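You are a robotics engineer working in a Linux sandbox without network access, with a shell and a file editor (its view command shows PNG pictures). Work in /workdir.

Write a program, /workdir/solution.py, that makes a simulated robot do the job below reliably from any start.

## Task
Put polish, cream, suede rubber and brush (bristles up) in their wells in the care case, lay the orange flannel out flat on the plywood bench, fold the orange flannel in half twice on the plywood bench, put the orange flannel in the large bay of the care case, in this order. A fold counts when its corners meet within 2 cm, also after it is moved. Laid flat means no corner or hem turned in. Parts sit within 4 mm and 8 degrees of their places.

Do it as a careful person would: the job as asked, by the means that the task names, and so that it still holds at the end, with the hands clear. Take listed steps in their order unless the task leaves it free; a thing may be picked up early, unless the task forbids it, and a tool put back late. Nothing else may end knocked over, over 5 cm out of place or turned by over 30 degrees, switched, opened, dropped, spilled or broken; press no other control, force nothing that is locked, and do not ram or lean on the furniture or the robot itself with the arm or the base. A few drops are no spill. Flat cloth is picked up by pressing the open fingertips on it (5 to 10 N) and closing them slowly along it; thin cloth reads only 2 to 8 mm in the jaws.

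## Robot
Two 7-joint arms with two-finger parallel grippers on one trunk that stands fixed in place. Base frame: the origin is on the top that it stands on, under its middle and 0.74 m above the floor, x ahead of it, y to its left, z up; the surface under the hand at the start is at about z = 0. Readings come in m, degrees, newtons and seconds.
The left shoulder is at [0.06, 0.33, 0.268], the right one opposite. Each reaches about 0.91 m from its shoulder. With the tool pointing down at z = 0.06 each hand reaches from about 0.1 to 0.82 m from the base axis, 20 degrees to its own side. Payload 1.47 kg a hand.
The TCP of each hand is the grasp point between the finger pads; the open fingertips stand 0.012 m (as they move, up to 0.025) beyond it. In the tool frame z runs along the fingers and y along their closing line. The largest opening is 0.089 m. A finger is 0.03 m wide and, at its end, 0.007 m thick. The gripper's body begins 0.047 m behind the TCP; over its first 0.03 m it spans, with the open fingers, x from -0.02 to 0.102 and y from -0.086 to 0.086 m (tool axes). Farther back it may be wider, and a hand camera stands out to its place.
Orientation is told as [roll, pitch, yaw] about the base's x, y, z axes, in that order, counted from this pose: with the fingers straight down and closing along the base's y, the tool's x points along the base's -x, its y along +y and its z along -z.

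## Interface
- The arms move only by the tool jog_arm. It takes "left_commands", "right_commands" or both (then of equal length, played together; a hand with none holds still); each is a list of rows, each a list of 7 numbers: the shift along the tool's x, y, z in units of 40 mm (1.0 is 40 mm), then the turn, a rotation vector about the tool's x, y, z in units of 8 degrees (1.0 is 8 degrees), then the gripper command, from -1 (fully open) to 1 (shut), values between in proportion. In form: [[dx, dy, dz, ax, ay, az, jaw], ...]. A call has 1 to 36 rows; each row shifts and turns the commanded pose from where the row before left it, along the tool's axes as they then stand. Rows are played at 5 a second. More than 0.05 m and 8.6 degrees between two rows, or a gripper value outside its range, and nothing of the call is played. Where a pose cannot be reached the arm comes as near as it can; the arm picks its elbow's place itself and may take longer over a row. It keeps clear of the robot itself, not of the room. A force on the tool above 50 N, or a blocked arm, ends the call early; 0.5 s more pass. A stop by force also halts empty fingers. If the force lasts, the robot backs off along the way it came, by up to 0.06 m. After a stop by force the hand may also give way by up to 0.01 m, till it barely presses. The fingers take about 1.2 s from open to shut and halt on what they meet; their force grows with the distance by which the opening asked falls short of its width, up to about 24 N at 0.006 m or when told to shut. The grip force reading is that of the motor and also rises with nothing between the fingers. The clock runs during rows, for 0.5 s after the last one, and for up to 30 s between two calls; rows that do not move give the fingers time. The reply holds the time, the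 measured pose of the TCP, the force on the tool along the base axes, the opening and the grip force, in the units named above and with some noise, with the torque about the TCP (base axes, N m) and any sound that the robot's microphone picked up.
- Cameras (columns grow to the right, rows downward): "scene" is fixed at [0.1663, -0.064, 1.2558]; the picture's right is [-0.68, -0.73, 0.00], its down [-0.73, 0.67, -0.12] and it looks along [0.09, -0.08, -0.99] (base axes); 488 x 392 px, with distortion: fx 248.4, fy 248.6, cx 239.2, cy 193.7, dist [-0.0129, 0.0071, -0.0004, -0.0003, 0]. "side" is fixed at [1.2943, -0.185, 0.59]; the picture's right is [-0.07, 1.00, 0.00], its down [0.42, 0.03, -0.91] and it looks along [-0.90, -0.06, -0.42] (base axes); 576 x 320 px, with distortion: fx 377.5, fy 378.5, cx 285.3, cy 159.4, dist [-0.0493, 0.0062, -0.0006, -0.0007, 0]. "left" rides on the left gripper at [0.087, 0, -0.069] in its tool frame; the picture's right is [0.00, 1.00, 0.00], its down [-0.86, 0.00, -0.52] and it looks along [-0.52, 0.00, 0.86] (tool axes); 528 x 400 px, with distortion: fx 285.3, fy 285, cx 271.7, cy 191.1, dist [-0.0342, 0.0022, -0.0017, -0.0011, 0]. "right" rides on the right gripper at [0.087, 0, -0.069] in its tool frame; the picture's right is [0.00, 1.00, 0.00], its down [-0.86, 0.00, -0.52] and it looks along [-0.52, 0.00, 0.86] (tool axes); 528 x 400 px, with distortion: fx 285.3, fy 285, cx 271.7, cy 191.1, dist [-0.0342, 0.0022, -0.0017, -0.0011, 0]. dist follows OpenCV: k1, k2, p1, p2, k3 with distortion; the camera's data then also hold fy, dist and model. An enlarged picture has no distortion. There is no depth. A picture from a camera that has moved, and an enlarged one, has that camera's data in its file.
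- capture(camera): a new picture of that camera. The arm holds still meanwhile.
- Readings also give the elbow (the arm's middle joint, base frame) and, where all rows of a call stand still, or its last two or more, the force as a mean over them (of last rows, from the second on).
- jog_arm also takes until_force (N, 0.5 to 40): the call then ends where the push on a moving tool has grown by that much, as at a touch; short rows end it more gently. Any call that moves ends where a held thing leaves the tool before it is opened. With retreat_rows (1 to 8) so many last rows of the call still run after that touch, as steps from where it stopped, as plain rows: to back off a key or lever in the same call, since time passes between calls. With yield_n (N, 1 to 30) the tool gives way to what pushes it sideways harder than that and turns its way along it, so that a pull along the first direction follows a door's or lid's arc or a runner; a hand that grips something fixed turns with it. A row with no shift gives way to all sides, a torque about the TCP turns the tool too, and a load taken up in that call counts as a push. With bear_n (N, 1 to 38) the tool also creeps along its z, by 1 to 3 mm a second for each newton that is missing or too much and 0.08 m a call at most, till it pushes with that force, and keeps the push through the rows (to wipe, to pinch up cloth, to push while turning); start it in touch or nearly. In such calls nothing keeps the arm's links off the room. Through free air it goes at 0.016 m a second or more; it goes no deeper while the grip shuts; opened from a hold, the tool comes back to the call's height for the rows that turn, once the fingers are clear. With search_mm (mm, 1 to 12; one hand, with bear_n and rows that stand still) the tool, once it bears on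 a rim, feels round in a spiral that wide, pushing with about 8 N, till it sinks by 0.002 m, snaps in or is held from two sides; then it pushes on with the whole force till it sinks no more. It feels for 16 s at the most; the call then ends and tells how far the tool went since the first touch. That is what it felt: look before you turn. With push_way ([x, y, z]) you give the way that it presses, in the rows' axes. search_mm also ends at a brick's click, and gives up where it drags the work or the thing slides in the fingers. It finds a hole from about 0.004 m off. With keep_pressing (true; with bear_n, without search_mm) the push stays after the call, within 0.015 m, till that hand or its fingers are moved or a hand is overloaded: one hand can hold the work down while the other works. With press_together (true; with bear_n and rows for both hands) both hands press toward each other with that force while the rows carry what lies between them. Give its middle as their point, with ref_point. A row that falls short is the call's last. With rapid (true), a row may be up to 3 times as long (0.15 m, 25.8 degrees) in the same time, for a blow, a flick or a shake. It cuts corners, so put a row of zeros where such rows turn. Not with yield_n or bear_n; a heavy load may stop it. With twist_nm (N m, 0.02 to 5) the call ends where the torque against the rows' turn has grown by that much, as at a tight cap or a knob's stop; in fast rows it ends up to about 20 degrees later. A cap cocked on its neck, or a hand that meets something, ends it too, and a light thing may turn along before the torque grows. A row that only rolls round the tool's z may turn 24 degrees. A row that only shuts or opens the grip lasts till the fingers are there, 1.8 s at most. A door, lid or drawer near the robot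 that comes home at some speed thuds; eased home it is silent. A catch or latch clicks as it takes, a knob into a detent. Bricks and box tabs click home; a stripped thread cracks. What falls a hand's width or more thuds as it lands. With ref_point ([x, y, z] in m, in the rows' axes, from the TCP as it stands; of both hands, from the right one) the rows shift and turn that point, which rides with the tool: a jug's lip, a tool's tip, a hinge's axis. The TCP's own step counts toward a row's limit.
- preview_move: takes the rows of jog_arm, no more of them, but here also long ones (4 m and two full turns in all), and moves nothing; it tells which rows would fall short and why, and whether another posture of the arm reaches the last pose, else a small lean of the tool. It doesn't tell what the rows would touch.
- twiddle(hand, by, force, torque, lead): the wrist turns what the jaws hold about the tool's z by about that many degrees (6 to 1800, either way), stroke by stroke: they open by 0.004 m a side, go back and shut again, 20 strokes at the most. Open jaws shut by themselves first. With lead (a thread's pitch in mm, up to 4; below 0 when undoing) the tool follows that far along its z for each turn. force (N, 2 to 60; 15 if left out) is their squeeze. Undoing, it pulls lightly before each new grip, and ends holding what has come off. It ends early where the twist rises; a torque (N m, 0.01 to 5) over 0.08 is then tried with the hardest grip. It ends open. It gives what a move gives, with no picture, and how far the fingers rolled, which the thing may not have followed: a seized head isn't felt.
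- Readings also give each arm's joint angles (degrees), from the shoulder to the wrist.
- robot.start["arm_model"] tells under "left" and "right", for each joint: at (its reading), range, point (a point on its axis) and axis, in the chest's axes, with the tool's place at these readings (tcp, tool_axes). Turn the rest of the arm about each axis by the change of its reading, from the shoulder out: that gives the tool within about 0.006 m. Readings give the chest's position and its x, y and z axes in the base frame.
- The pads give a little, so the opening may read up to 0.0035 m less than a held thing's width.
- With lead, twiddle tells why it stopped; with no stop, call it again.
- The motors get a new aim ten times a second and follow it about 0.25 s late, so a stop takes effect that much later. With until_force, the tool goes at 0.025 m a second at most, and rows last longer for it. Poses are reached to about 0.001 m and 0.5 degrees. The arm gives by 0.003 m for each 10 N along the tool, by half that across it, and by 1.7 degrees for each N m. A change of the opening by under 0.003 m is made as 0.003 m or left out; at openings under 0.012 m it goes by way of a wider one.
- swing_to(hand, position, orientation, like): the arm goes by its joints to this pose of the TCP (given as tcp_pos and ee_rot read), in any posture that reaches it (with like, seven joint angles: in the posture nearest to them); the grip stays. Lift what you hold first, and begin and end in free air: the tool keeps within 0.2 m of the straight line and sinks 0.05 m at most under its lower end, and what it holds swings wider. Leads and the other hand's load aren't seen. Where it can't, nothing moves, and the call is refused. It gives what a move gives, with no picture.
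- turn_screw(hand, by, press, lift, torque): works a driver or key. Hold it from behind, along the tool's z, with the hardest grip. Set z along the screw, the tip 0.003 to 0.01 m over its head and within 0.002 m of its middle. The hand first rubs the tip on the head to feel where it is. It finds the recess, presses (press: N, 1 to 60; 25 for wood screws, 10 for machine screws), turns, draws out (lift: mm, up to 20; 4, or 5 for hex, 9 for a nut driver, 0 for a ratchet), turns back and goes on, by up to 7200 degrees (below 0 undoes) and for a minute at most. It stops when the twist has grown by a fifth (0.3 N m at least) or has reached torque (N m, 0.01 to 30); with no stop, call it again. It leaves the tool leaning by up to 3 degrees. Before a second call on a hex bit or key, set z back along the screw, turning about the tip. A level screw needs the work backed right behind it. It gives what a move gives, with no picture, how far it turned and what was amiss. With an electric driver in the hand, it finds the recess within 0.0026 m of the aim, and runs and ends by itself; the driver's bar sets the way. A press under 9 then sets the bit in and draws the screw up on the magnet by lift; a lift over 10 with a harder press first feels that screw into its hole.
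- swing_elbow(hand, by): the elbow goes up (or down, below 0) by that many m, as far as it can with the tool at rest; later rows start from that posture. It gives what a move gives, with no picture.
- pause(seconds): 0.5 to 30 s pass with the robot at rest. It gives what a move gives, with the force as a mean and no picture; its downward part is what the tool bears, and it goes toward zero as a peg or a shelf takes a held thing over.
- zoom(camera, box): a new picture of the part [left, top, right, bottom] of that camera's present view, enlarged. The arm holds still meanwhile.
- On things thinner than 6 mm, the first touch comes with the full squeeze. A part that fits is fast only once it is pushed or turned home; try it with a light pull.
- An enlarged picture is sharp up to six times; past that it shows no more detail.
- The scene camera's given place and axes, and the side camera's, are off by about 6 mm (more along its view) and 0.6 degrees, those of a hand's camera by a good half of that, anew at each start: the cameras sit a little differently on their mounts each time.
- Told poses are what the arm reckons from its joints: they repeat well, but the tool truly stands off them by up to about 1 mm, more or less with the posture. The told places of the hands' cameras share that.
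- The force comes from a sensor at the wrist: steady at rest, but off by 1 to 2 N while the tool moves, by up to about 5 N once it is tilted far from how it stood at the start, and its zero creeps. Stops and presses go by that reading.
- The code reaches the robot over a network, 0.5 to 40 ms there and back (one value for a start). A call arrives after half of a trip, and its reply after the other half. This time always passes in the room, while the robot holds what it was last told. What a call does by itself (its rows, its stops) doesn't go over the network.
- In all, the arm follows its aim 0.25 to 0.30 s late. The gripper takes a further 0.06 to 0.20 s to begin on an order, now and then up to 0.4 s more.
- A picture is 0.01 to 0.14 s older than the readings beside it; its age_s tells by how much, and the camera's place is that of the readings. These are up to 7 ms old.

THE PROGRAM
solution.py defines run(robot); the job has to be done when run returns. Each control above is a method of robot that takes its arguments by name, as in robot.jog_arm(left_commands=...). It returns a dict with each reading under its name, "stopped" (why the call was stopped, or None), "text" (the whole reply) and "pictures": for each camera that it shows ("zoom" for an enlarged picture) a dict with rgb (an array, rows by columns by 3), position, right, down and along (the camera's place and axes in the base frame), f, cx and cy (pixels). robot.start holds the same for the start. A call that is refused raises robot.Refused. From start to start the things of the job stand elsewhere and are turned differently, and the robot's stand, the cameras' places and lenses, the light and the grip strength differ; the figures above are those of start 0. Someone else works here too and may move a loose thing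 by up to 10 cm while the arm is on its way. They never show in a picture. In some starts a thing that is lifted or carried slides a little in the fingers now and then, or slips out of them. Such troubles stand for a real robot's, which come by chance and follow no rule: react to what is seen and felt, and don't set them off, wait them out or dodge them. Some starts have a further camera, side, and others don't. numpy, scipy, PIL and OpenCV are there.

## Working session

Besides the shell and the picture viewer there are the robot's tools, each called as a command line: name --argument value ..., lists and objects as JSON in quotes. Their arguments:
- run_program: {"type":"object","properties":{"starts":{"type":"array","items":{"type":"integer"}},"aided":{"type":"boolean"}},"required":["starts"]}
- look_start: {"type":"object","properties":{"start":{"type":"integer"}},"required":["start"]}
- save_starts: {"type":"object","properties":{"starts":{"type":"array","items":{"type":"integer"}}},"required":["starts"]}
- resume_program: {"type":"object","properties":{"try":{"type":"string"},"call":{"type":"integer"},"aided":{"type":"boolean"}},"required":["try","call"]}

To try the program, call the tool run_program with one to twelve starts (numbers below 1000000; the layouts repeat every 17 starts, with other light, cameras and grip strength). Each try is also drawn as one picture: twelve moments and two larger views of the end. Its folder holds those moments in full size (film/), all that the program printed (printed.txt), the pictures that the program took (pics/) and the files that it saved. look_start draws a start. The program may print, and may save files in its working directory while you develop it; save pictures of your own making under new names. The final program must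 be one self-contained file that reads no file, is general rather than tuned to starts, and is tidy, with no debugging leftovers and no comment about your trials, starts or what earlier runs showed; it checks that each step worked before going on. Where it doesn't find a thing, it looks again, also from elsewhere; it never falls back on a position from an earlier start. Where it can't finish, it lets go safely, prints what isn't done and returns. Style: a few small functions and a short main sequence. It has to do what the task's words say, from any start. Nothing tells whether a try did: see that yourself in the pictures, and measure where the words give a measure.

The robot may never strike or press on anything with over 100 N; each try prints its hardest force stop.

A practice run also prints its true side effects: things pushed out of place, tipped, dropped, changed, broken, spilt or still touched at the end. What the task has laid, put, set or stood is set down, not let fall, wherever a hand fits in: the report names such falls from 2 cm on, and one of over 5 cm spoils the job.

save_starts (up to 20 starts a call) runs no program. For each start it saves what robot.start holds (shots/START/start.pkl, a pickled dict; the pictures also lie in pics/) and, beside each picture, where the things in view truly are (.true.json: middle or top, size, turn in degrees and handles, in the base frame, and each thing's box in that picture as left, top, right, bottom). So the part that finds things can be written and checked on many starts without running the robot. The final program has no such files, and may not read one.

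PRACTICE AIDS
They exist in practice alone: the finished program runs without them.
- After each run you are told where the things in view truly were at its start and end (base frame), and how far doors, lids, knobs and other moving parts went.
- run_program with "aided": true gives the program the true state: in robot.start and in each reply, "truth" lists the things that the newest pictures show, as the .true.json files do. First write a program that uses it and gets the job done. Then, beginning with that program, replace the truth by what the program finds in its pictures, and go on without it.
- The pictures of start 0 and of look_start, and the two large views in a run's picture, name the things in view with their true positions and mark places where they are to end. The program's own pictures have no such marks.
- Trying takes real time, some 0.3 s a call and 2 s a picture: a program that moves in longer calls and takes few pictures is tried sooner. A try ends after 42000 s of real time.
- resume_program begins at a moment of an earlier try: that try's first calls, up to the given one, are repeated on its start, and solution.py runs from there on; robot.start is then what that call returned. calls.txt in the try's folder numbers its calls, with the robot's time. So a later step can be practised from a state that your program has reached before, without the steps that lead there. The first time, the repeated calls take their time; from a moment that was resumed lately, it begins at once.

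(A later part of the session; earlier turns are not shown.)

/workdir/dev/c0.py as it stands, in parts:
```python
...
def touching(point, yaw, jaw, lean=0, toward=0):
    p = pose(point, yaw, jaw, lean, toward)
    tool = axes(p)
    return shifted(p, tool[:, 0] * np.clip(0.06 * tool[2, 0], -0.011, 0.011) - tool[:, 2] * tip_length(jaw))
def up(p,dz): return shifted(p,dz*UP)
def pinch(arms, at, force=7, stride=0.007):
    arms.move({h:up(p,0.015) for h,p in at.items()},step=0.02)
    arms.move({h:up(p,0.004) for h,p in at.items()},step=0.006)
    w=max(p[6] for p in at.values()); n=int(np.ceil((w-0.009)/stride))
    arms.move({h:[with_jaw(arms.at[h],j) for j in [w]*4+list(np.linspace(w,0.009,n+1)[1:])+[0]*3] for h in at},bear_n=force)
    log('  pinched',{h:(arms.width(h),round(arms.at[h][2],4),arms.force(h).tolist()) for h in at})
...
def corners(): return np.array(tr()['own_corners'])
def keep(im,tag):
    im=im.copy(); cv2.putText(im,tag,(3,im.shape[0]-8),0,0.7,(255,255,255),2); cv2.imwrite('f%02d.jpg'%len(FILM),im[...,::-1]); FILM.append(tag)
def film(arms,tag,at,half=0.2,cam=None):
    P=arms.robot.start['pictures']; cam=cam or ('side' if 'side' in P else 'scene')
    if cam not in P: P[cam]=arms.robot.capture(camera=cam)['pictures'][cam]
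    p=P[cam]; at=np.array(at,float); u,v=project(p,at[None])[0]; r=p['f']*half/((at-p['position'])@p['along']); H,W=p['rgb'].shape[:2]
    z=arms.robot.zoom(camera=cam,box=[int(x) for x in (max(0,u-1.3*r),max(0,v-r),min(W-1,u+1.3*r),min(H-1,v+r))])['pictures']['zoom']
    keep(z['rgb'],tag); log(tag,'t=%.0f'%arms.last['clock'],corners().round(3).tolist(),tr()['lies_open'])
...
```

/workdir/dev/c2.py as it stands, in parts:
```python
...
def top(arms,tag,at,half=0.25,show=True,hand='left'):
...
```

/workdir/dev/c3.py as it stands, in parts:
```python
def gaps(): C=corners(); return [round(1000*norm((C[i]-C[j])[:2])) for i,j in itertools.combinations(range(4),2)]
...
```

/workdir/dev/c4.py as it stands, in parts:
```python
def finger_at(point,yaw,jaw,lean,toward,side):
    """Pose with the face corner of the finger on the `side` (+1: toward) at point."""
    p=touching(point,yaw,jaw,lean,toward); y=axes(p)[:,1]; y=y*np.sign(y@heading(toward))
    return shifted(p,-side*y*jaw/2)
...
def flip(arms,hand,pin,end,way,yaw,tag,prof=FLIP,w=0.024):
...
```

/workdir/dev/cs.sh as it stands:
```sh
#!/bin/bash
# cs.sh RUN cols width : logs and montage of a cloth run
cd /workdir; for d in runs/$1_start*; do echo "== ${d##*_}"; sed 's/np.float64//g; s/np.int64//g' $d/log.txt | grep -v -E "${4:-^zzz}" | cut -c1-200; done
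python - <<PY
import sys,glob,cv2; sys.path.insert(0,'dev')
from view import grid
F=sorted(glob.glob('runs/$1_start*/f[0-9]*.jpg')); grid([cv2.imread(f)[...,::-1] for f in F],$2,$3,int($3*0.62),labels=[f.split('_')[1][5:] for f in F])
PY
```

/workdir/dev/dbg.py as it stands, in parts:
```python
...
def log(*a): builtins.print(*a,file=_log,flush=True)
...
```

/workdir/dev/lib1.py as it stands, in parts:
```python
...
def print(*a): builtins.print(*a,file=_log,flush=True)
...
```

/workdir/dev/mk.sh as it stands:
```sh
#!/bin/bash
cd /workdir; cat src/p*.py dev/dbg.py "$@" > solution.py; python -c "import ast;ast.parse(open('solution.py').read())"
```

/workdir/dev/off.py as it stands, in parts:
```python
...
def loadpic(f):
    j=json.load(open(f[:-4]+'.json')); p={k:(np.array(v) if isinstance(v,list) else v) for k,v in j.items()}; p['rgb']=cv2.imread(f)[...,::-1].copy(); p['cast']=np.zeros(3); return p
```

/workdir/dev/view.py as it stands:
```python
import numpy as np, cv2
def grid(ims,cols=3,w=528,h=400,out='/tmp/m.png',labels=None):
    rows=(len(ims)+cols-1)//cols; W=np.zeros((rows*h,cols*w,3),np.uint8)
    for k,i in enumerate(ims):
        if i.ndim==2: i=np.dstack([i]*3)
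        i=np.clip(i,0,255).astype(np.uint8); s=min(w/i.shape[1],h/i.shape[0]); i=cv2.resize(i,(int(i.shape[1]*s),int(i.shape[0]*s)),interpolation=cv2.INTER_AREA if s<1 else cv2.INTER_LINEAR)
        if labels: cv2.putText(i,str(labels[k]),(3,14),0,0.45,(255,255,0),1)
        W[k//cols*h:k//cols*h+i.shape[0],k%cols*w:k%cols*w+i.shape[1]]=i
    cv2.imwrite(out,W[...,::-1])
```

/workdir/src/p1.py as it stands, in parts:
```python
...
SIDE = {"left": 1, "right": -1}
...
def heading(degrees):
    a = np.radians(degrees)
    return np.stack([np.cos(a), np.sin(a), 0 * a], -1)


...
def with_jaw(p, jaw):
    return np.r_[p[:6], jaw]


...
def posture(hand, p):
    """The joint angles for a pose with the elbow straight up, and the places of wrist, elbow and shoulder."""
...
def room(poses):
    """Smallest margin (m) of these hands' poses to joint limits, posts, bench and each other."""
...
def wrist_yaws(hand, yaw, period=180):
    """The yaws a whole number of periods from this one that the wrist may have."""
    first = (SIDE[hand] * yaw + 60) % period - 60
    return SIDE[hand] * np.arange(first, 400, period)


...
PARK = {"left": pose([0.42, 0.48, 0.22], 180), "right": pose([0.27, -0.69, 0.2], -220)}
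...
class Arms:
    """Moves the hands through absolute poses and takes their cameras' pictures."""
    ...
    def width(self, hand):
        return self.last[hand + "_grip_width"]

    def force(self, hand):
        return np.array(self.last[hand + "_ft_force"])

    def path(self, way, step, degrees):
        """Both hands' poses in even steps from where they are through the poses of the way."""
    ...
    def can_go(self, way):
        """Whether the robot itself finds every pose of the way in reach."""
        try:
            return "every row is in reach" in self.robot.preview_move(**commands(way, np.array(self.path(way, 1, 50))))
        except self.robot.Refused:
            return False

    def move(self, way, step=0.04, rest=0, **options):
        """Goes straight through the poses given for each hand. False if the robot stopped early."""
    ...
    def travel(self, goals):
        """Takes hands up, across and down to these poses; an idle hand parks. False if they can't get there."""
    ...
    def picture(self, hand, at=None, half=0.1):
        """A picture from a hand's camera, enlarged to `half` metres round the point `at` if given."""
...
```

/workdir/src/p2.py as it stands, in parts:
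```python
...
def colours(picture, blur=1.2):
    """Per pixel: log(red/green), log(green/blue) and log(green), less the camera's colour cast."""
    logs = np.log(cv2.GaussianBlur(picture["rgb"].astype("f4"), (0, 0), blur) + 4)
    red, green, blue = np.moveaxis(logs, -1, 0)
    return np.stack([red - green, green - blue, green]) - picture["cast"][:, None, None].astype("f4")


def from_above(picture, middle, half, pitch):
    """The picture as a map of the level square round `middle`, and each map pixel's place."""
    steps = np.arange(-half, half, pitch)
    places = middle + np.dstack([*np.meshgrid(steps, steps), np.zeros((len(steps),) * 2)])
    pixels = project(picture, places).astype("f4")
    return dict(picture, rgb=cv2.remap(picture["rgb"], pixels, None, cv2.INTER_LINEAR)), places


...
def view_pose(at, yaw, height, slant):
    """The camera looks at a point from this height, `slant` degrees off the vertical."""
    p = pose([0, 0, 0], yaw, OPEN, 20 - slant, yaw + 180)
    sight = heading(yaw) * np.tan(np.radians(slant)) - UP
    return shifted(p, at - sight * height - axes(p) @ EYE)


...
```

```bash
cd /workdir; dev/cs.sh 032 4 440
```

```text
== start0
[[0.342 0.055 0.008]
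 [0.339 0.07  0.001]
 [0.368 0.366 0.001]
 [0.344 0.341 0.001]] [15, 312, 286, 297, 271, 35]
  pressed [((0.0271), array([-0.5, -0.6,  3.3])), ((0.0265), array([-1.5,  0. ,  7. ]))]
  slid [(array([-0.0004,  0.0006,  0.0022]), array([0.5, 0.6, 2.4])), (array([ 0.0002, -0.0002,  0.0019]), array([-1.2, -2.5,  3.4]))]
slid0 t=192 z [0.006, 0.001, 0.001, 0.001] 0.51 area 0.56 sides [0.29  0.019 0.296 0.03 ] [(None, 0), (0, 0), (None, 2), (None, 3), (3, 16)]
side t=192 [[0.335, 0.075, 0.006], [0.334, 0.093, 0.001], [0.391, 0.383, 0.001], [0.368, 0.363, 0.001]] 0.51
[[0.335 0.075 0.006]
 [0.334 0.093 0.001]
 [0.391 0.383 0.001]
 [0.368 0.363 0.001]] [18, 313, 290, 296, 272, 30]
  pressed [((0.027), array([-0.1, -0.2,  3.5])), ((0.0266), array([-0.5,  0.1,  3.6]))]
  slid [(array([0.0001, 0.0011, 0.0021]), array([1.2, 0.5, 2.8])), (array([-0.0001, -0.0008,  0.0019]), array([-1.4, -2.5,  4. ]))]
slid1 t=212 z [0.007, 0.001, 0.001, 0.001] 0.5 area 0.56 sides [0.289 0.017 0.297 0.03 ] [(None, 0), (0, 0), (None, 4), (3, 7)]
side t=212 [[0.331, 0.097, 0.007], [0.332, 0.113, 0.001], [0.412, 0.399, 0.001], [0.389, 0.38, 0.001]] 0.5
[[0.331 0.097 0.007]
 [0.332 0.113 0.001]
 [0.412 0.399 0.001]
 [0.389 0.38  0.001]] [16, 313, 289, 297, 273, 30]
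  pressed dz 0.0011 [-1.  -0.7  5.9] [-0.16  0.04 -0.02] 0.0464
  pinched 0.0032 [  0.4262   0.1321   0.0279 179.7203  11.5988  -0.258    0.    ] [-1.5 -1.5  8.2] [-0.01  0.02 -0.01]
pinch t=223 [[0.339, 0.105, 0.002], [0.337, 0.124, 0.001], [0.413, 0.405, 0.001], [0.39, 0.386, 0.001]] 0.46
f lift 2.7 t=226 [[0.361, 0.113, 0.005], [0.337, 0.122, 0.001], [0.413, 0.405, 0.001], [0.39, 0.386, 0.001]] 0.45
f down t=232 [[0.411, 0.338, 0.007], [0.48, 0.252, 0.019], [0.408, 0.405, 0.001], [0.384, 0.385, 0.001]] 0.25
f open t=234 [[0.413, 0.338, 0.007], [0.481, 0.255, 0.019], [0.407, 0.405, 0.001], [0.383, 0.384, 0.001]] 0.26
f comb t=235 [[0.418, 0.344, 0.007], [0.49, 0.266, 0.019], [0.402, 0.408, 0.001], [0.38, 0.383, 0.001]] 0.25
f off t=238 [[0.423, 0.353, 0.019], [0.497, 0.273, 0.018], [0.401, 0.412, 0.001], [0.381, 0.386, 0.001]] 0.26
end t=242 z [0.019, 0.018, 0.001, 0.001] 0.26 area 0.25 sides [0.056 0.109 0.17  0.033] [(None, 0), (None, 2), (None, 7), (3, 8), (2, 18)]
[[0.423 0.353 0.019]
 [0.497 0.273 0.018]
 [0.401 0.412 0.001]
 [0.381 0.386 0.001]] [109, 63, 53, 169, 162, 33]
```

View /tmp/m.png

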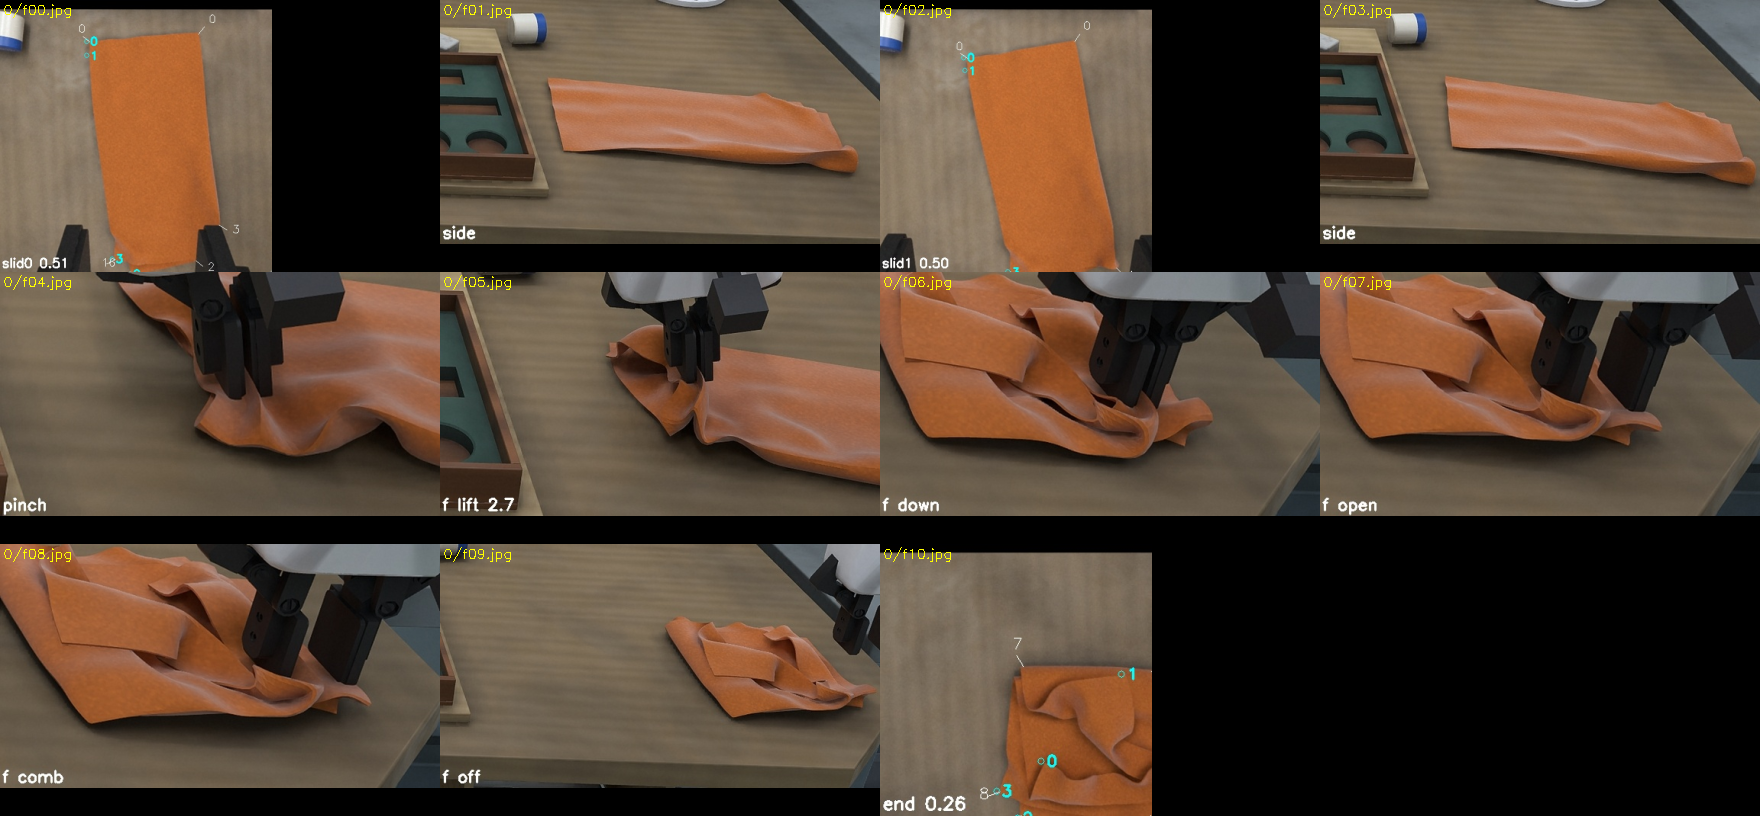

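```bash
cd /workdir; cat >> dev/c4.py <<'EOF'
def sprobe(arms,tag,c,line,w=0.04,force=7,stride=0.007,lift=0.04,hand='left',cam='right'):
    y=min(wrist_yaws(hand,line+90),key=lambda y:abs(y-180*SIDE[hand]))
    p=touching(np.r_[c[:2],0.0012],y,w); assert arms.travel({hand:up(p,0.04)})
    pinch(arms,{hand:p},force,stride); w0=arms.width(hand); q=arms.at[hand]
    arms.move({hand:up(q,lift)},step=0.01,rest=3); w1=arms.width(hand)
    if cam=='side': film(arms,'%s %.1f %.1f'%(tag,w0*1e3,w1*1e3),[c[0],c[1],0.025],0.05,'side')
    else: keep(arms.picture(cam,np.r_[c[:2],0.025],0.05)['rgb'],'%s %.1f %.1f'%(tag,w0*1e3,w1*1e3))
    log('PROBE',tag,w0,w1,corners().round(3).tolist())
    arms.move({hand:up(q,0.003)},step=0.01); q=arms.at[hand]
    arms.move({hand:[with_jaw(q,j) for j in [0,0,0]+list(np.linspace(0.009,w+0.006,6))+[w+0.006]]},bear_n=4)
    arms.move({hand:up(arms.at[hand],0.04)},step=0.015)
EOF
cat > dev/c1.py <<'EOF'
def run(robot):
    arms=Arms(robot); case=np.array([0.442,-0.16]); view=np.array([0.40,case[1]+0.36,0])
    arms.robot.capture(camera='scene'); arms.travel({'left':PARK['left']})
    opts=[view_pose(np.array([0.36,0.2,0.02]),y+k,h,s) for y in (40,55,70) for k in (0,-360) for h in (0.16,0.2) for s in (50,58)]
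    opts.sort(key=lambda p:-room({'right':p,'left':touching(np.array([0.37,0.2,0]),180,0.04)})); log(room({'right':opts[0]}),opts[0])
    assert arms.travel({'right':opts[0]}); arms.holding.add('right')
    for tag,s,a,w,f,st in (('F7',0.5,0.022,0.04,7,0.007),('F10 slow',0.35,0.022,0.04,10,0.004),('F10 w55',0.65,0.022,0.055,10,0.007),('F12 a15',0.5,0.015,0.04,12,0.007)):
        C=corners(); A=C[:2][np.argmax(C[:2,0])]; B=C[2:][np.argmax(C[2:,0])]
        sprobe(arms,tag,A+s*(B-A)+[a,0,0],90,w,f,st)
    C=corners(); A=C[:2].max(0)
    sprobe(arms,'diag',A+0.03*heading(45),45,0.04,7,0.007)
    C=corners(); A=C[:2].max(0)
    sprobe(arms,'short hem',A+[0.07,0.027,0],90,0.04,7,0.007,cam='side')
    C=corners(); A=C[:2].max(0)
    sprobe(arms,'short hem c',A+[0.022,0.027,0],90,0.04,7,0.007)
    arms.holding.clear(); C,T=top(arms,'end',view,0.2); log(C,gaps())
EOF
dev/mk.sh dev/c0.py dev/c2.py dev/c3.py dev/c4.py dev/c1.py
```

```text
(no output)
```

resume_program --try "027_start0" --call 90 --aided true

```text
start 0: the program crashed; ended at 261 s after 63 calls; force stops 0; side effects: none; picture: runs/033_start0/film.png
truly, at the start (base frame, m): red polish tin middle [0.272, -0.315, 0.025], turned 90.0 degrees; blue cream jar middle [0.285, 0.074, 0.02], turned -176.0 degrees; shoe brush middle [0.247, -0.17, 0.028], turned 169.0 degrees; grey suede rubber middle [0.292, -0.058, 0.024], turned -130.0 degrees; orange flannel middle [0.347, 0.228, 0.019], its own corners [[0.432, 0.246, 0.001], [0.34, 0.307, 0.001], [0.243, 0.209, 0.011], [0.421, 0.149, 0.005]], 28% lying open; plywood bench top [0.202, -0.21, 0.0], turned 90.0 degrees; large bay of the care case top [0.442, -0.233, 0.017], turned 90.0 degrees; wooden care case middle [0.442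, -0.16, 0.027], turned 90.0 degrees; care kit board middle [0.387, -0.16, 0.006], turned 90.0 degrees
truly, at the end (base frame, m): red polish tin middle [0.272, -0.315, 0.025], turned 90.0 degrees; blue cream jar middle [0.232, 0.068, 0.02], turned 6.0 degrees; shoe brush middle [0.247, -0.17, 0.028], turned 169.0 degrees; grey suede rubber middle [0.292, -0.058, 0.024], turned -130.0 degrees; orange flannel middle [0.402, 0.201, 0.005], its own corners [[0.322, 0.085, 0.009], [0.328, 0.078, 0.001], [0.337, 0.346, 0.001], [0.317, 0.297, 0.001]], 46% lying open; plywood bench top [0.202, -0.21, 0.0], turned 90.0 degrees; large bay of the care case top [0.442, -0.233, 0.017], turned 90.0 degrees; wooden care case middle [0.442, -0.16, 0.027], turned 90.0 degrees; care kit board middle [0.387, -0.16, 0.006], turned 90.0 degrees
truly, parts that move: near waist margin turns from 0 (shut) to 80 (open) degrees: 75.9 at the start, 75.9 to 75.9 on the way, 75.9 at the end; far heel margin turns from 0 (shut) to 80 (open) degrees: 74.5 at the start, 74.5 to 74.5 on the way, 74.5 at the end; near ball margin turns from 0 (shut) to 80 (open) degrees: 77.9 at the start, 77.9 to 77.9 on the way, 77.9 at the end; far waist margin turns from 0 (shut) to 80 (open) degrees: 74.1 at the start, 74.1 to 74.1 on the way, 74.1 at the end; far ball margin turns from 0 (shut) to 80 (open) degrees: 76.6 at the start, 76.6 to 76.6 on the way, 76.6 at the end
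Traceback (most recent call last):
  File "solution.py", line 1246, in run
    sprobe(arms,'diag',A+0.03*heading(45),45,0.04,7,0.007)
    ~~~~~~^^^^^^^^^^^^^^^^^^^^^^^^^^^^^^^^^^^^^^^^^^^^^^^^
  File "solution.py", line 1227, in sprobe
    p=touching(np.r_[c[:2],0.0012],y,w); assert arms.travel({hand:up(p,0.04)})
                                                ~~~~~~~~~~~^^^^^^^^^^^^^^^^^^^
AssertionError
```

```bash
cd /workdir; dev/cs.sh 033 4 440 pinched
```

```text
== start0
0.026514497083191858 [  0.2616   0.1174   0.2037  40.      19.2836 -22.9813   0.0887]
PROBE F7 0.0048 0.0048 [[0.335, 0.078, 0.006], [0.333, 0.094, 0.001], [0.344, 0.332, 0.001], [0.326, 0.303, 0.001]]
  STOP t 209.6 stopped in row 12 (left hand): the held thing left the tool; the commanded pose is now the measured  jog_arm {'bear_n': 10} [[27.8, 3.7, 0.9, 152.6, -0.8, 23.5, 29.2], [65.0, -8.0, 3.3,
PROBE F10 slow 0.0095 0.0024 [[0.328, 0.096, 0.004], [0.334, 0.084, 0.001], [0.35, 0.347, 0.001], [0.326, 0.31, 0.001]]
PROBE F10 w55 0.0071 0.0041 [[0.317, 0.098, 0.008], [0.324, 0.09, 0.001], [0.332, 0.309, 0.001], [0.327, 0.271, 0.004]]
PROBE F12 a15 0.0083 0.008 [[0.322, 0.085, 0.009], [0.328, 0.078, 0.001], [0.326, 0.328, 0.001], [0.311, 0.267, 0.001]]
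  no travel t 261.1 {'left': [0.35, 0.11, 0.07, 135.0, 0.0, -0.0]}
```

View /tmp/m.png

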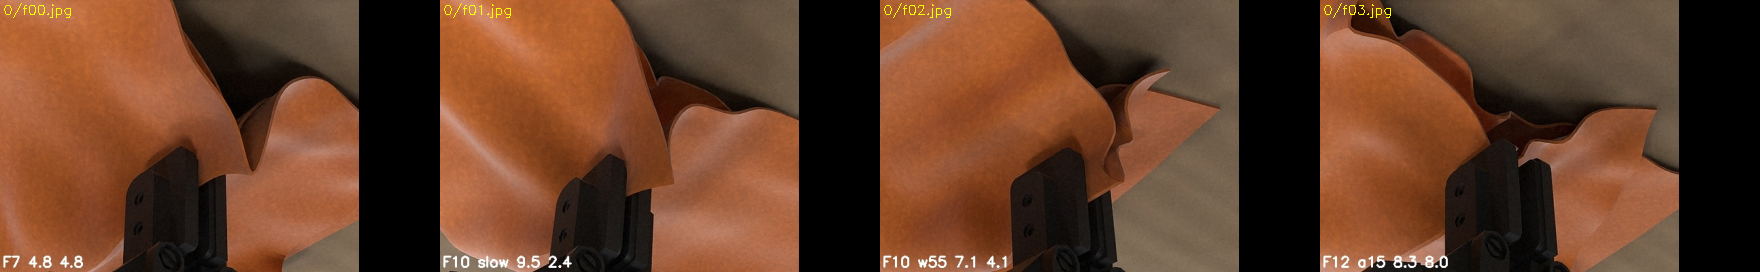

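```bash
cd /workdir; ls shots | tr '\n' ' '; python - <<'EOF'
import json,glob,numpy as np
np.set_printoptions(precision=3,suppress=True,linewidth=200)
for d in sorted(glob.glob('shots/*'),key=lambda s:int(s.split('/')[1])):
    T={}
    for f in glob.glob(d+'/pics/*.true.json'):
        j=json.load(open(f)); j=j if isinstance(j,list) else j.get('things',j)
        for t in j: T[t['name']]=t
    if int(d.split('/')[1])>20: continue
    f=T['orange flannel']; c=np.array(T['wooden care case']['centre'][:2]); C=np.array(f['own_corners'])
    print(d[6:],c,np.array(f['centre'][:2])-c,' '.join('%.2f,%.2f,%2.0f'%(k[0],k[1],k[2]*1e3) for k in C),f['lies_open'])
print({k:v for k,v in T['plywood bench'].items() if k!='box'}); print(f)
EOF
```

```text
0 1 10 11 12 13 14 15 16 2 3 4 5 6 7 8 9 0 [ 0.442 -0.16 ] [-0.095  0.388] 0.43,0.25, 1 0.34,0.31, 1 0.24,0.21,11 0.42,0.15, 5 0.28
1 [ 0.392 -0.21 ] [-0.135  0.364] 0.35,0.18,13 0.24,0.22, 1 0.17,0.09, 1 0.34,0.09, 2 0.26
2 [ 0.392 -0.16 ] [-0.109  0.315] 0.35,0.18, 1 0.25,0.23, 2 0.18,0.13,10 0.36,0.09, 6 0.3
3 [ 0.392 -0.16 ] [-0.074  0.34 ] 0.41,0.19, 1 0.31,0.24, 2 0.21,0.18, 2 0.39,0.09, 2 0.28
4 [ 0.392 -0.16 ] [-0.072  0.312] 0.39,0.20, 1 0.28,0.23, 2 0.22,0.13,23 0.44,0.11, 3 0.33
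5 [ 0.392 -0.16 ] [-0.143  0.3  ] 0.34,0.16, 1 0.25,0.21, 2 0.14,0.15, 1 0.28,0.06, 4 0.27
6 [ 0.392 -0.16 ] [-0.118  0.346] 0.36,0.19, 1 0.27,0.25, 2 0.18,0.20,10 0.35,0.09, 3 0.3
7 [ 0.442 -0.21 ] [-0.029  0.358] 0.51,0.15,12 0.41,0.21, 1 0.28,0.13, 5 0.45,0.06, 1 0.31
8 [ 0.392 -0.16 ] [-0.087  0.326] 0.39,0.17, 7 0.30,0.24, 2 0.20,0.16, 6 0.35,0.07, 5 0.29
9 [ 0.392 -0.16 ] [-0.056  0.377] 0.41,0.26, 1 0.31,0.29, 2 0.23,0.18, 3 0.44,0.15, 4 0.3
10 [ 0.392 -0.16 ] [-0.088  0.366] 0.37,0.25, 1 0.27,0.27, 2 0.21,0.14, 1 0.41,0.17, 4 0.32
11 [ 0.392 -0.16 ] [-0.011  0.359] 0.47,0.21, 1 0.36,0.27, 2 0.27,0.18, 1 0.47,0.12, 3 0.32
12 [ 0.392 -0.16 ] [-0.11   0.307] 0.37,0.16, 1 0.27,0.21, 2 0.18,0.15, 3 0.36,0.06, 4 0.29
13 [ 0.392 -0.16 ] [-0.133  0.304] 0.34,0.17, 1 0.26,0.22, 2 0.18,0.15,48 0.34,0.07, 5 0.24
14 [ 0.392 -0.16 ] [-0.129  0.363] 0.35,0.23, 6 0.24,0.28, 2 0.15,0.14, 1 0.36,0.15, 3 0.3
15 [ 0.392 -0.16 ] [-0.105  0.379] 0.37,0.23, 5 0.28,0.30, 2 0.27,0.21,44 0.35,0.15, 4 0.22
16 [ 0.442 -0.16 ] [-0.136  0.399] 0.38,0.26, 1 0.27,0.29, 2 0.24,0.27,25 0.39,0.14, 3 0.23
{'name': 'plywood bench', 'top': [0.202, -0.21, 0.0], 'size': [1.32, 0.78], 'yaw': 90.0}
{'name': 'orange flannel', 'centre': [0.306, 0.239, 0.021], 'corners': [[0.357, 0.325, 0.005], [0.237, 0.254, 0.028], [0.332, 0.133, 0.027], [0.394, 0.145, 0.003]], 'top_z': 0.084, 'own_corners': [[0.382, 0.26, 0.001], [0.273, 0.29, 0.002], [0.244, 0.266, 0.025], [0.394, 0.145, 0.003]], 'lies_open': 0.23, 'box': [389, -27, 554, 43]}
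```

```bash
cd /workdir; cat dev/off.py; ls runs/*/top*.pkl | wc -l; python - <<'EOF'
import sys,glob,cv2,numpy as np,json; sys.path.insert(0,'dev')
from view import grid
F=[f for r in ('023','024','025') for f in sorted(glob.glob('runs/%s_start*/f00.jpg'%r))]
print(F)
ims=[cv2.imread(f)[...,::-1] for f in F]+[cv2.imread('start0/pics/000_%s.png'%c)[...,::-1] for c in ('scene','side')]
grid(ims,4,420,360)
EOF
```

```text
import os,sys,pickle,glob,json,time
sys.path.insert(0,'/workdir/dev')
from view import grid
for _f in sorted(glob.glob('/workdir/src/p*.py')): exec(open(_f).read())
np.set_printoptions(precision=3, suppress=True, linewidth=200)
def loadpic(f):
    j=json.load(open(f[:-4]+'.json')); p={k:(np.array(v) if isinstance(v,list) else v) for k,v in j.items()}; p['rgb']=cv2.imread(f)[...,::-1].copy(); p['cast']=np.zeros(3); return p
65
['runs/023_start0/f00.jpg', 'runs/023_start10/f00.jpg', 'runs/024_start0/f00.jpg', 'runs/024_start10/f00.jpg', 'runs/025_start0/f00.jpg', 'runs/025_start9/f00.jpg']
```

View /tmp/m.png

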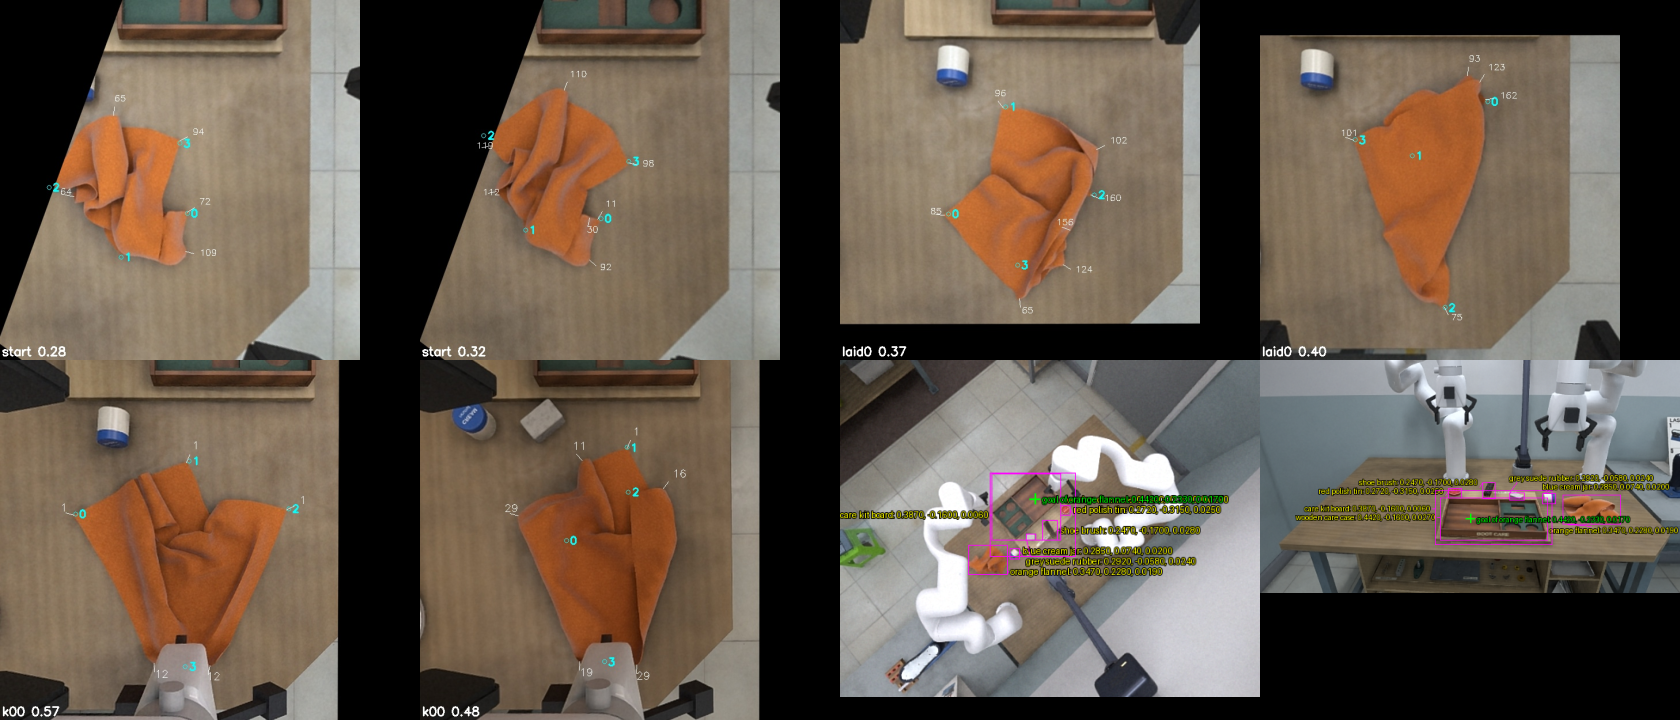

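```bash
cd /workdir; cat >> dev/c4.py <<'EOF'
def shove(arms,a,b,yaw,spin=0,w=0.07,force=4,hand='left'):
    p=touching(a*[1,1,0],yaw,w); q=touching(b*[1,1,0],yaw+spin,w); assert arms.travel({hand:up(p,0.04)})
    arms.move({hand:up(p,0.018)},step=0.02); arms.move({hand:up(p,0.007)},step=0.006)
    arms.move({hand:arms.at[hand]},rest=3,bear_n=force); q[2]=arms.at[hand][2]
    arms.move({hand:q},step=0.008,rest=2,bear_n=force); log('  shoved',(arms.at[hand]-q)[:4],arms.force(hand))
    arms.move({hand:up(arms.at[hand],0.04)},step=0.015)
def face_grip(arms,at,tag,lean=55,yaw=180,hand='left'):
    f=lambda out,z,j:finger_at(at+[0,out,z],yaw,j,lean,270,-1)
    wy=[f(0.05,0.12,0.06),f(0.05,-0.032,0.06),f(0,-0.032,0.06),f(0,-0.012,0.04),f(0,-0.001,0.02),f(0,0,0.009),f(0,0,0)]
    log('  posture',posture(hand,wy[1])[0].round()); assert arms.travel({hand:wy[0]}) and arms.can_go({hand:wy[1:]})
    arms.move({hand:wy[1]},step=0.03); arms.move({hand:wy[2]},step=0.012,rest=2); film(arms,tag+' in',at,0.06,'side')
    arms.move({hand:wy[3:]},step=0.006,rest=5); film(arms,tag+' shut %.1f'%(arms.width(hand)*1e3),at,0.06,'side'); log('  grip',arms.force(hand),arms.last[hand+'_joint angles'])
    arms.holding.add(hand)
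FLIP2=[(0.02,0.03,45),(0.2,0.075,25),(0.5,0.10,0),(0.75,0.065,-20),(0.95,0.025,-25),(1,0.012,-25)]
EOF
cat > dev/c1.py <<'EOF'
def run(robot):
    arms=Arms(robot); case=np.array([0.442,-0.16]); view=np.array([0.40,case[1]+0.43,0]); ye=case[1]+0.61
    arms.robot.capture(camera='scene'); C=corners(); log(C,gaps())
    a=np.array([0.41,0.29,0]); shove(arms,a,a+[-0.04,ye+0.028-0.345,0],90)
    C,T=top(arms,'edge',view+[-0.03,0.04,0],0.18); log(C,gaps())
    x=C[2:,0].mean()+0.055; at=np.array([x,ye+0.004,0]); face_grip(arms,at,'g')
    flip(arms,'left',at,np.array([x+(C[:2]-C[2:])[:,0].mean(),C[:2,1].mean()+0.03,0]),270,180,'f',FLIP2,0.016)
    C,T=top(arms,'end',view,0.15); log(C,gaps())
EOF
dev/mk.sh dev/c0.py dev/c2.py dev/c3.py dev/c4.py dev/c1.py
```

```text
(no output)
```

resume_program --try "027_start0" --call 90 --aided true

```text
start 0: the program ran to its end; ended at 220 s after 42 calls; force stops 3, the hardest at 50 N; side effects: none; picture: runs/034_start0/film.png
truly, at the start (base frame, m): red polish tin middle [0.272, -0.315, 0.025], turned 90.0 degrees; blue cream jar middle [0.285, 0.074, 0.02], turned -176.0 degrees; shoe brush middle [0.247, -0.17, 0.028], turned 169.0 degrees; grey suede rubber middle [0.292, -0.058, 0.024], turned -130.0 degrees; orange flannel middle [0.347, 0.228, 0.019], its own corners [[0.432, 0.246, 0.001], [0.34, 0.307, 0.001], [0.243, 0.209, 0.011], [0.421, 0.149, 0.005]], 28% lying open; plywood bench top [0.202, -0.21, 0.0], turned 90.0 degrees; large bay of the care case top [0.442, -0.233, 0.017], turned 90.0 degrees; wooden care case middle [0.442, -0.16, 0.027], turned 90.0 degrees; care kit board middle [0.387, -0.16, 0.006], turned 90.0 degrees
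truly, at the end (base frame, m): red polish tin middle [0.272, -0.315, 0.025], turned 90.0 degrees; blue cream jar middle [0.232, 0.068, 0.02], turned 6.0 degrees; shoe brush middle [0.247, -0.17, 0.028], turned 169.0 degrees; grey suede rubber middle [0.292, -0.058, 0.024], turned -130.0 degrees; orange flannel middle [0.372, 0.338, 0.003], its own corners [[0.301, 0.187, 0.008], [0.299, 0.203, 0.001], [0.326, 0.479, -0.029], [0.303, 0.472, -0.004]], 48% lying open; plywood bench top [0.202, -0.21, 0.0], turned 90.0 degrees; large bay of the care case top [0.442, -0.233, 0.017], turned 90.0 degrees
truly, parts that move: far heel margin turns from 0 (shut) to 80 (open) degrees: 74.5 at the start, 74.5 to 74.5 on the way, 74.5 at the end; near waist margin turns from 0 (shut) to 80 (open) degrees: 75.9 at the start, 75.9 to 75.9 on the way, 75.9 at the end; far waist margin turns from 0 (shut) to 80 (open) degrees: 74.1 at the start, 74.1 to 74.1 on the way, 74.1 at the end; near ball margin turns from 0 (shut) to 80 (open) degrees: 77.9 at the start, 77.9 to 77.9 on the way, 77.9 at the end; far ball margin turns from 0 (shut) to 80 (open) degrees: 76.6 at the start, 76.6 to 76.6 on the way, 76.6 at the end
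```

```bash
cd /workdir; dev/cs.sh 034 3 520 pinched
```

```text
== start0
[[0.342 0.055 0.008]
 [0.339 0.07  0.001]
 [0.368 0.366 0.001]
 [0.344 0.341 0.001]] [15, 312, 286, 297, 271, 35]
  shoved [-0.0006  0.0004  0.0006 -0.0993] [ 0.5 -1.3  3.3]
edge t=191 z [0.008, 0.001, -0.029, -0.004] 0.49 area 0.55 sides [0.286 0.018 0.279 0.034] [(None, 0), (0, 1), (None, 6), (3, 9)]
[[ 0.301  0.187  0.008]
 [ 0.299  0.203  0.001]
 [ 0.326  0.479 -0.029]
 [ 0.304  0.473 -0.004]] [16, 293, 286, 277, 270, 23]
  posture [-49.  36.   0. 117.  33.  77. -72.]
  STOP t 198.2 stopped in row 6 (left hand): the force on the tool passed its limit at 50 N (the readings are from  jog_arm {} [[-49.2, 30.6, -0.7, 117.8, 32.5, 81.2, -69.6], [-59.6, -8.2, -0.1, 130.7
  STOP t 199.4 stopped in row 4 (left hand): the force on the tool passed its limit at 50 N (the readings are from  jog_arm {} [[-48.3, 30.0, -0.3, 120.0, 33.3, 78.7, -69.8], [-59.6, -8.2, -0.1, 130.7
g in t=199 [[0.301, 0.187, 0.008], [0.299, 0.203, 0.001], [0.326, 0.479, -0.029], [0.304, 0.473, -0.004]] 0.49
  STOP t 201.4 stopped in row 8 (left hand): the force on the tool passed its limit at 50 N (the readings are from  jog_arm {} [[-47.1, 28.6, 0.4, 123.4, 34.8, 74.8, -70.5], [-59.6, -8.2, -0.1, 130.7,
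g shut 40.8 t=201 [[0.301, 0.187, 0.008], [0.299, 0.203, 0.001], [0.326, 0.479, -0.029], [0.304, 0.472, -0.004]] 0.48
  grip [-0.4 -0.7  2.6] [-47.1, 28.6, 0.4, 123.4, 34.8, 74.8, -70.5]
f lift 0.0 t=203 [[0.301, 0.187, 0.008], [0.299, 0.203, 0.001], [0.326, 0.479, -0.029], [0.303, 0.472, -0.004]] 0.48
f down t=210 [[0.301, 0.187, 0.008], [0.299, 0.203, 0.001], [0.326, 0.479, -0.029], [0.303, 0.472, -0.004]] 0.48
f open t=211 [[0.301, 0.187, 0.008], [0.299, 0.203, 0.001], [0.326, 0.479, -0.029], [0.303, 0.472, -0.004]] 0.48
f comb t=213 [[0.301, 0.187, 0.008], [0.299, 0.203, 0.001], [0.326, 0.479, -0.029], [0.303, 0.472, -0.004]] 0.48
f off t=215 [[0.301, 0.187, 0.008], [0.299, 0.203, 0.001], [0.326, 0.479, -0.029], [0.303, 0.472, -0.004]] 0.48
end t=220 z [0.008, 0.001, -0.029, -0.004] 0.48 area 0.43 sides [0.285 0.018 0.279 0.035] [(None, 0), (0, 0), (None, 0), (None, 1)]
[[ 0.301  0.187  0.008]
 [ 0.299  0.203  0.001]
 [ 0.326  0.479 -0.029]
 [ 0.303  0.472 -0.004]] [16, 293, 285, 277, 269, 24]
```

View /tmp/m.png

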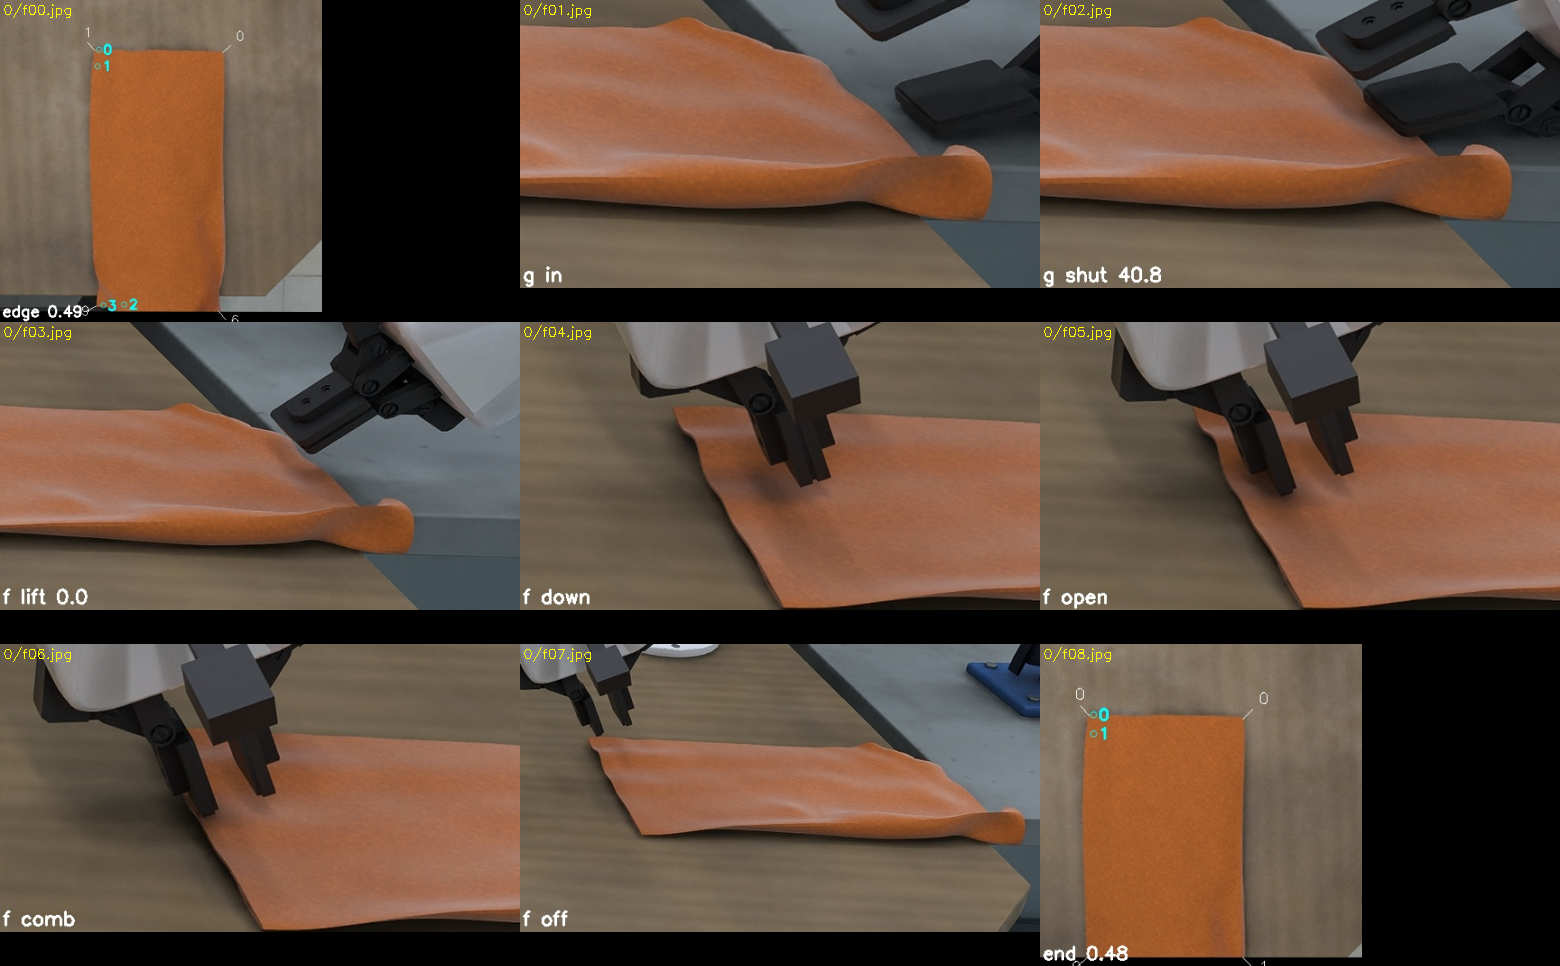

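```bash
cd /workdir; python - <<'EOF'
import sys,glob,cv2,numpy as np,json; sys.path.insert(0,'dev')
exec(open('dev/off.py').read())
ims=[]
for s in (0,1,2,7):
    p=loadpic('shots/%d/pics/000_scene.png'%s); pl,P=from_above(p,np.array([0.3,0.1,0]),0.8,0.004); ims.append(pl['rgb'])
for s in (0,1,2,7,3,4,5,6):
    f='shots/%d/pics/000_side.png'%s
    if os.path.exists(f) and len(ims)<8: ims.append(cv2.imread(f)[...,::-1])
grid(ims,4,440,400)
EOF
grep STOP runs/034*/log.txt | cut -c1-50; sed -n 1,200p runs/034_start0/calls.txt | tail -42 | head -18 | cut -c1-200
```

```text
  STOP t 198.2 stopped in row 6 (left hand): the f
  STOP t 199.4 stopped in row 4 (left hand): the f
  STOP t 201.4 stopped in row 8 (left hand): the f
91 172.4 s capture
92 173.8 s swing_to
93 173.8 s preview_move
94 174.8 s jog_arm
95 175.7 s jog_arm
96 176.7 s jog_arm
97 178.0 s jog_arm
98 182.5 s jog_arm
99 183.7 s jog_arm
100 184.7 s jog_arm
101 189.6 s swing_to
102 189.7 s preview_move
103 190.9 s jog_arm
104 190.9 s capture
105 191.0 s zoom
106 195.2 s swing_to
107 195.2 s preview_move
108 196.5 s jog_arm
```

View /tmp/m.png

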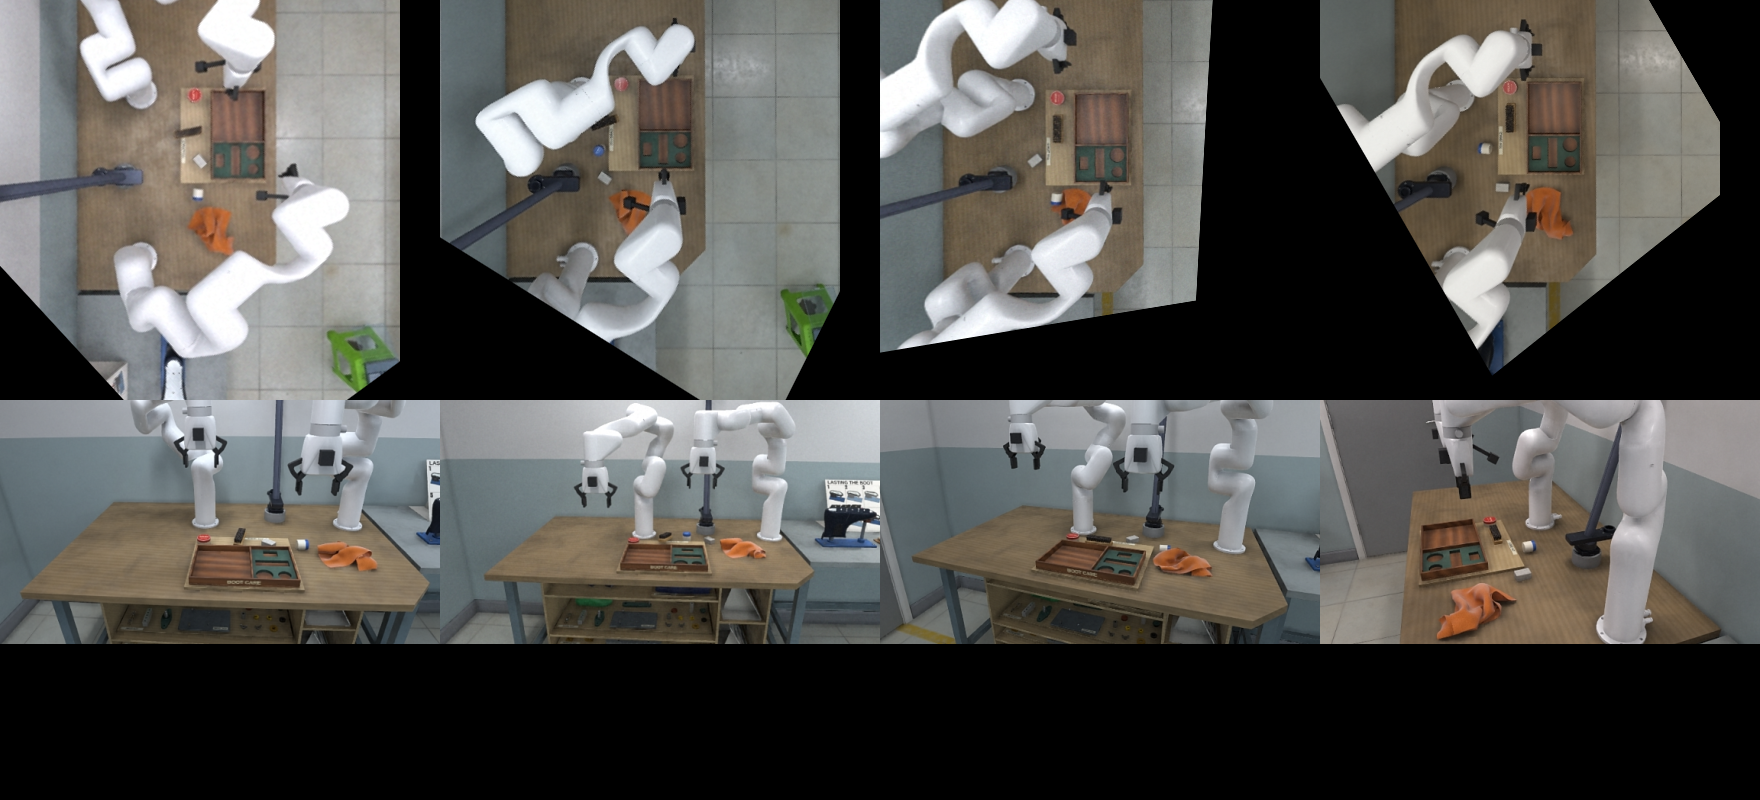

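```bash
cd /workdir; python - <<'EOF'
exec(open('dev/off.py').read())
ims=[]
for f,c in (('runs/025_start0/top_s1.pkl',(0.442,-0.16)),('runs/025_start9/top_s1.pkl',(0.392,-0.16)),('runs/034_start0/top_edge.pkl',(0.442,-0.16))):
    pic,t,at=pickle.load(open(f,'rb')); mid=np.array([c[0]+0.1,c[1]+0.56,0])
    plan,pl=from_above(pic,mid,0.15,0.00075); im=plan['rgb'].copy()
    for k in range(0,400,67): im[k,::4]=255; im[::4,k]=255
    ims.append(im); rg,gb,l=colours(plan,1.0); ims.append((rg+gb)*400+60)
grid(ims,6,300,300)
EOF
```

```text
(no output)
```

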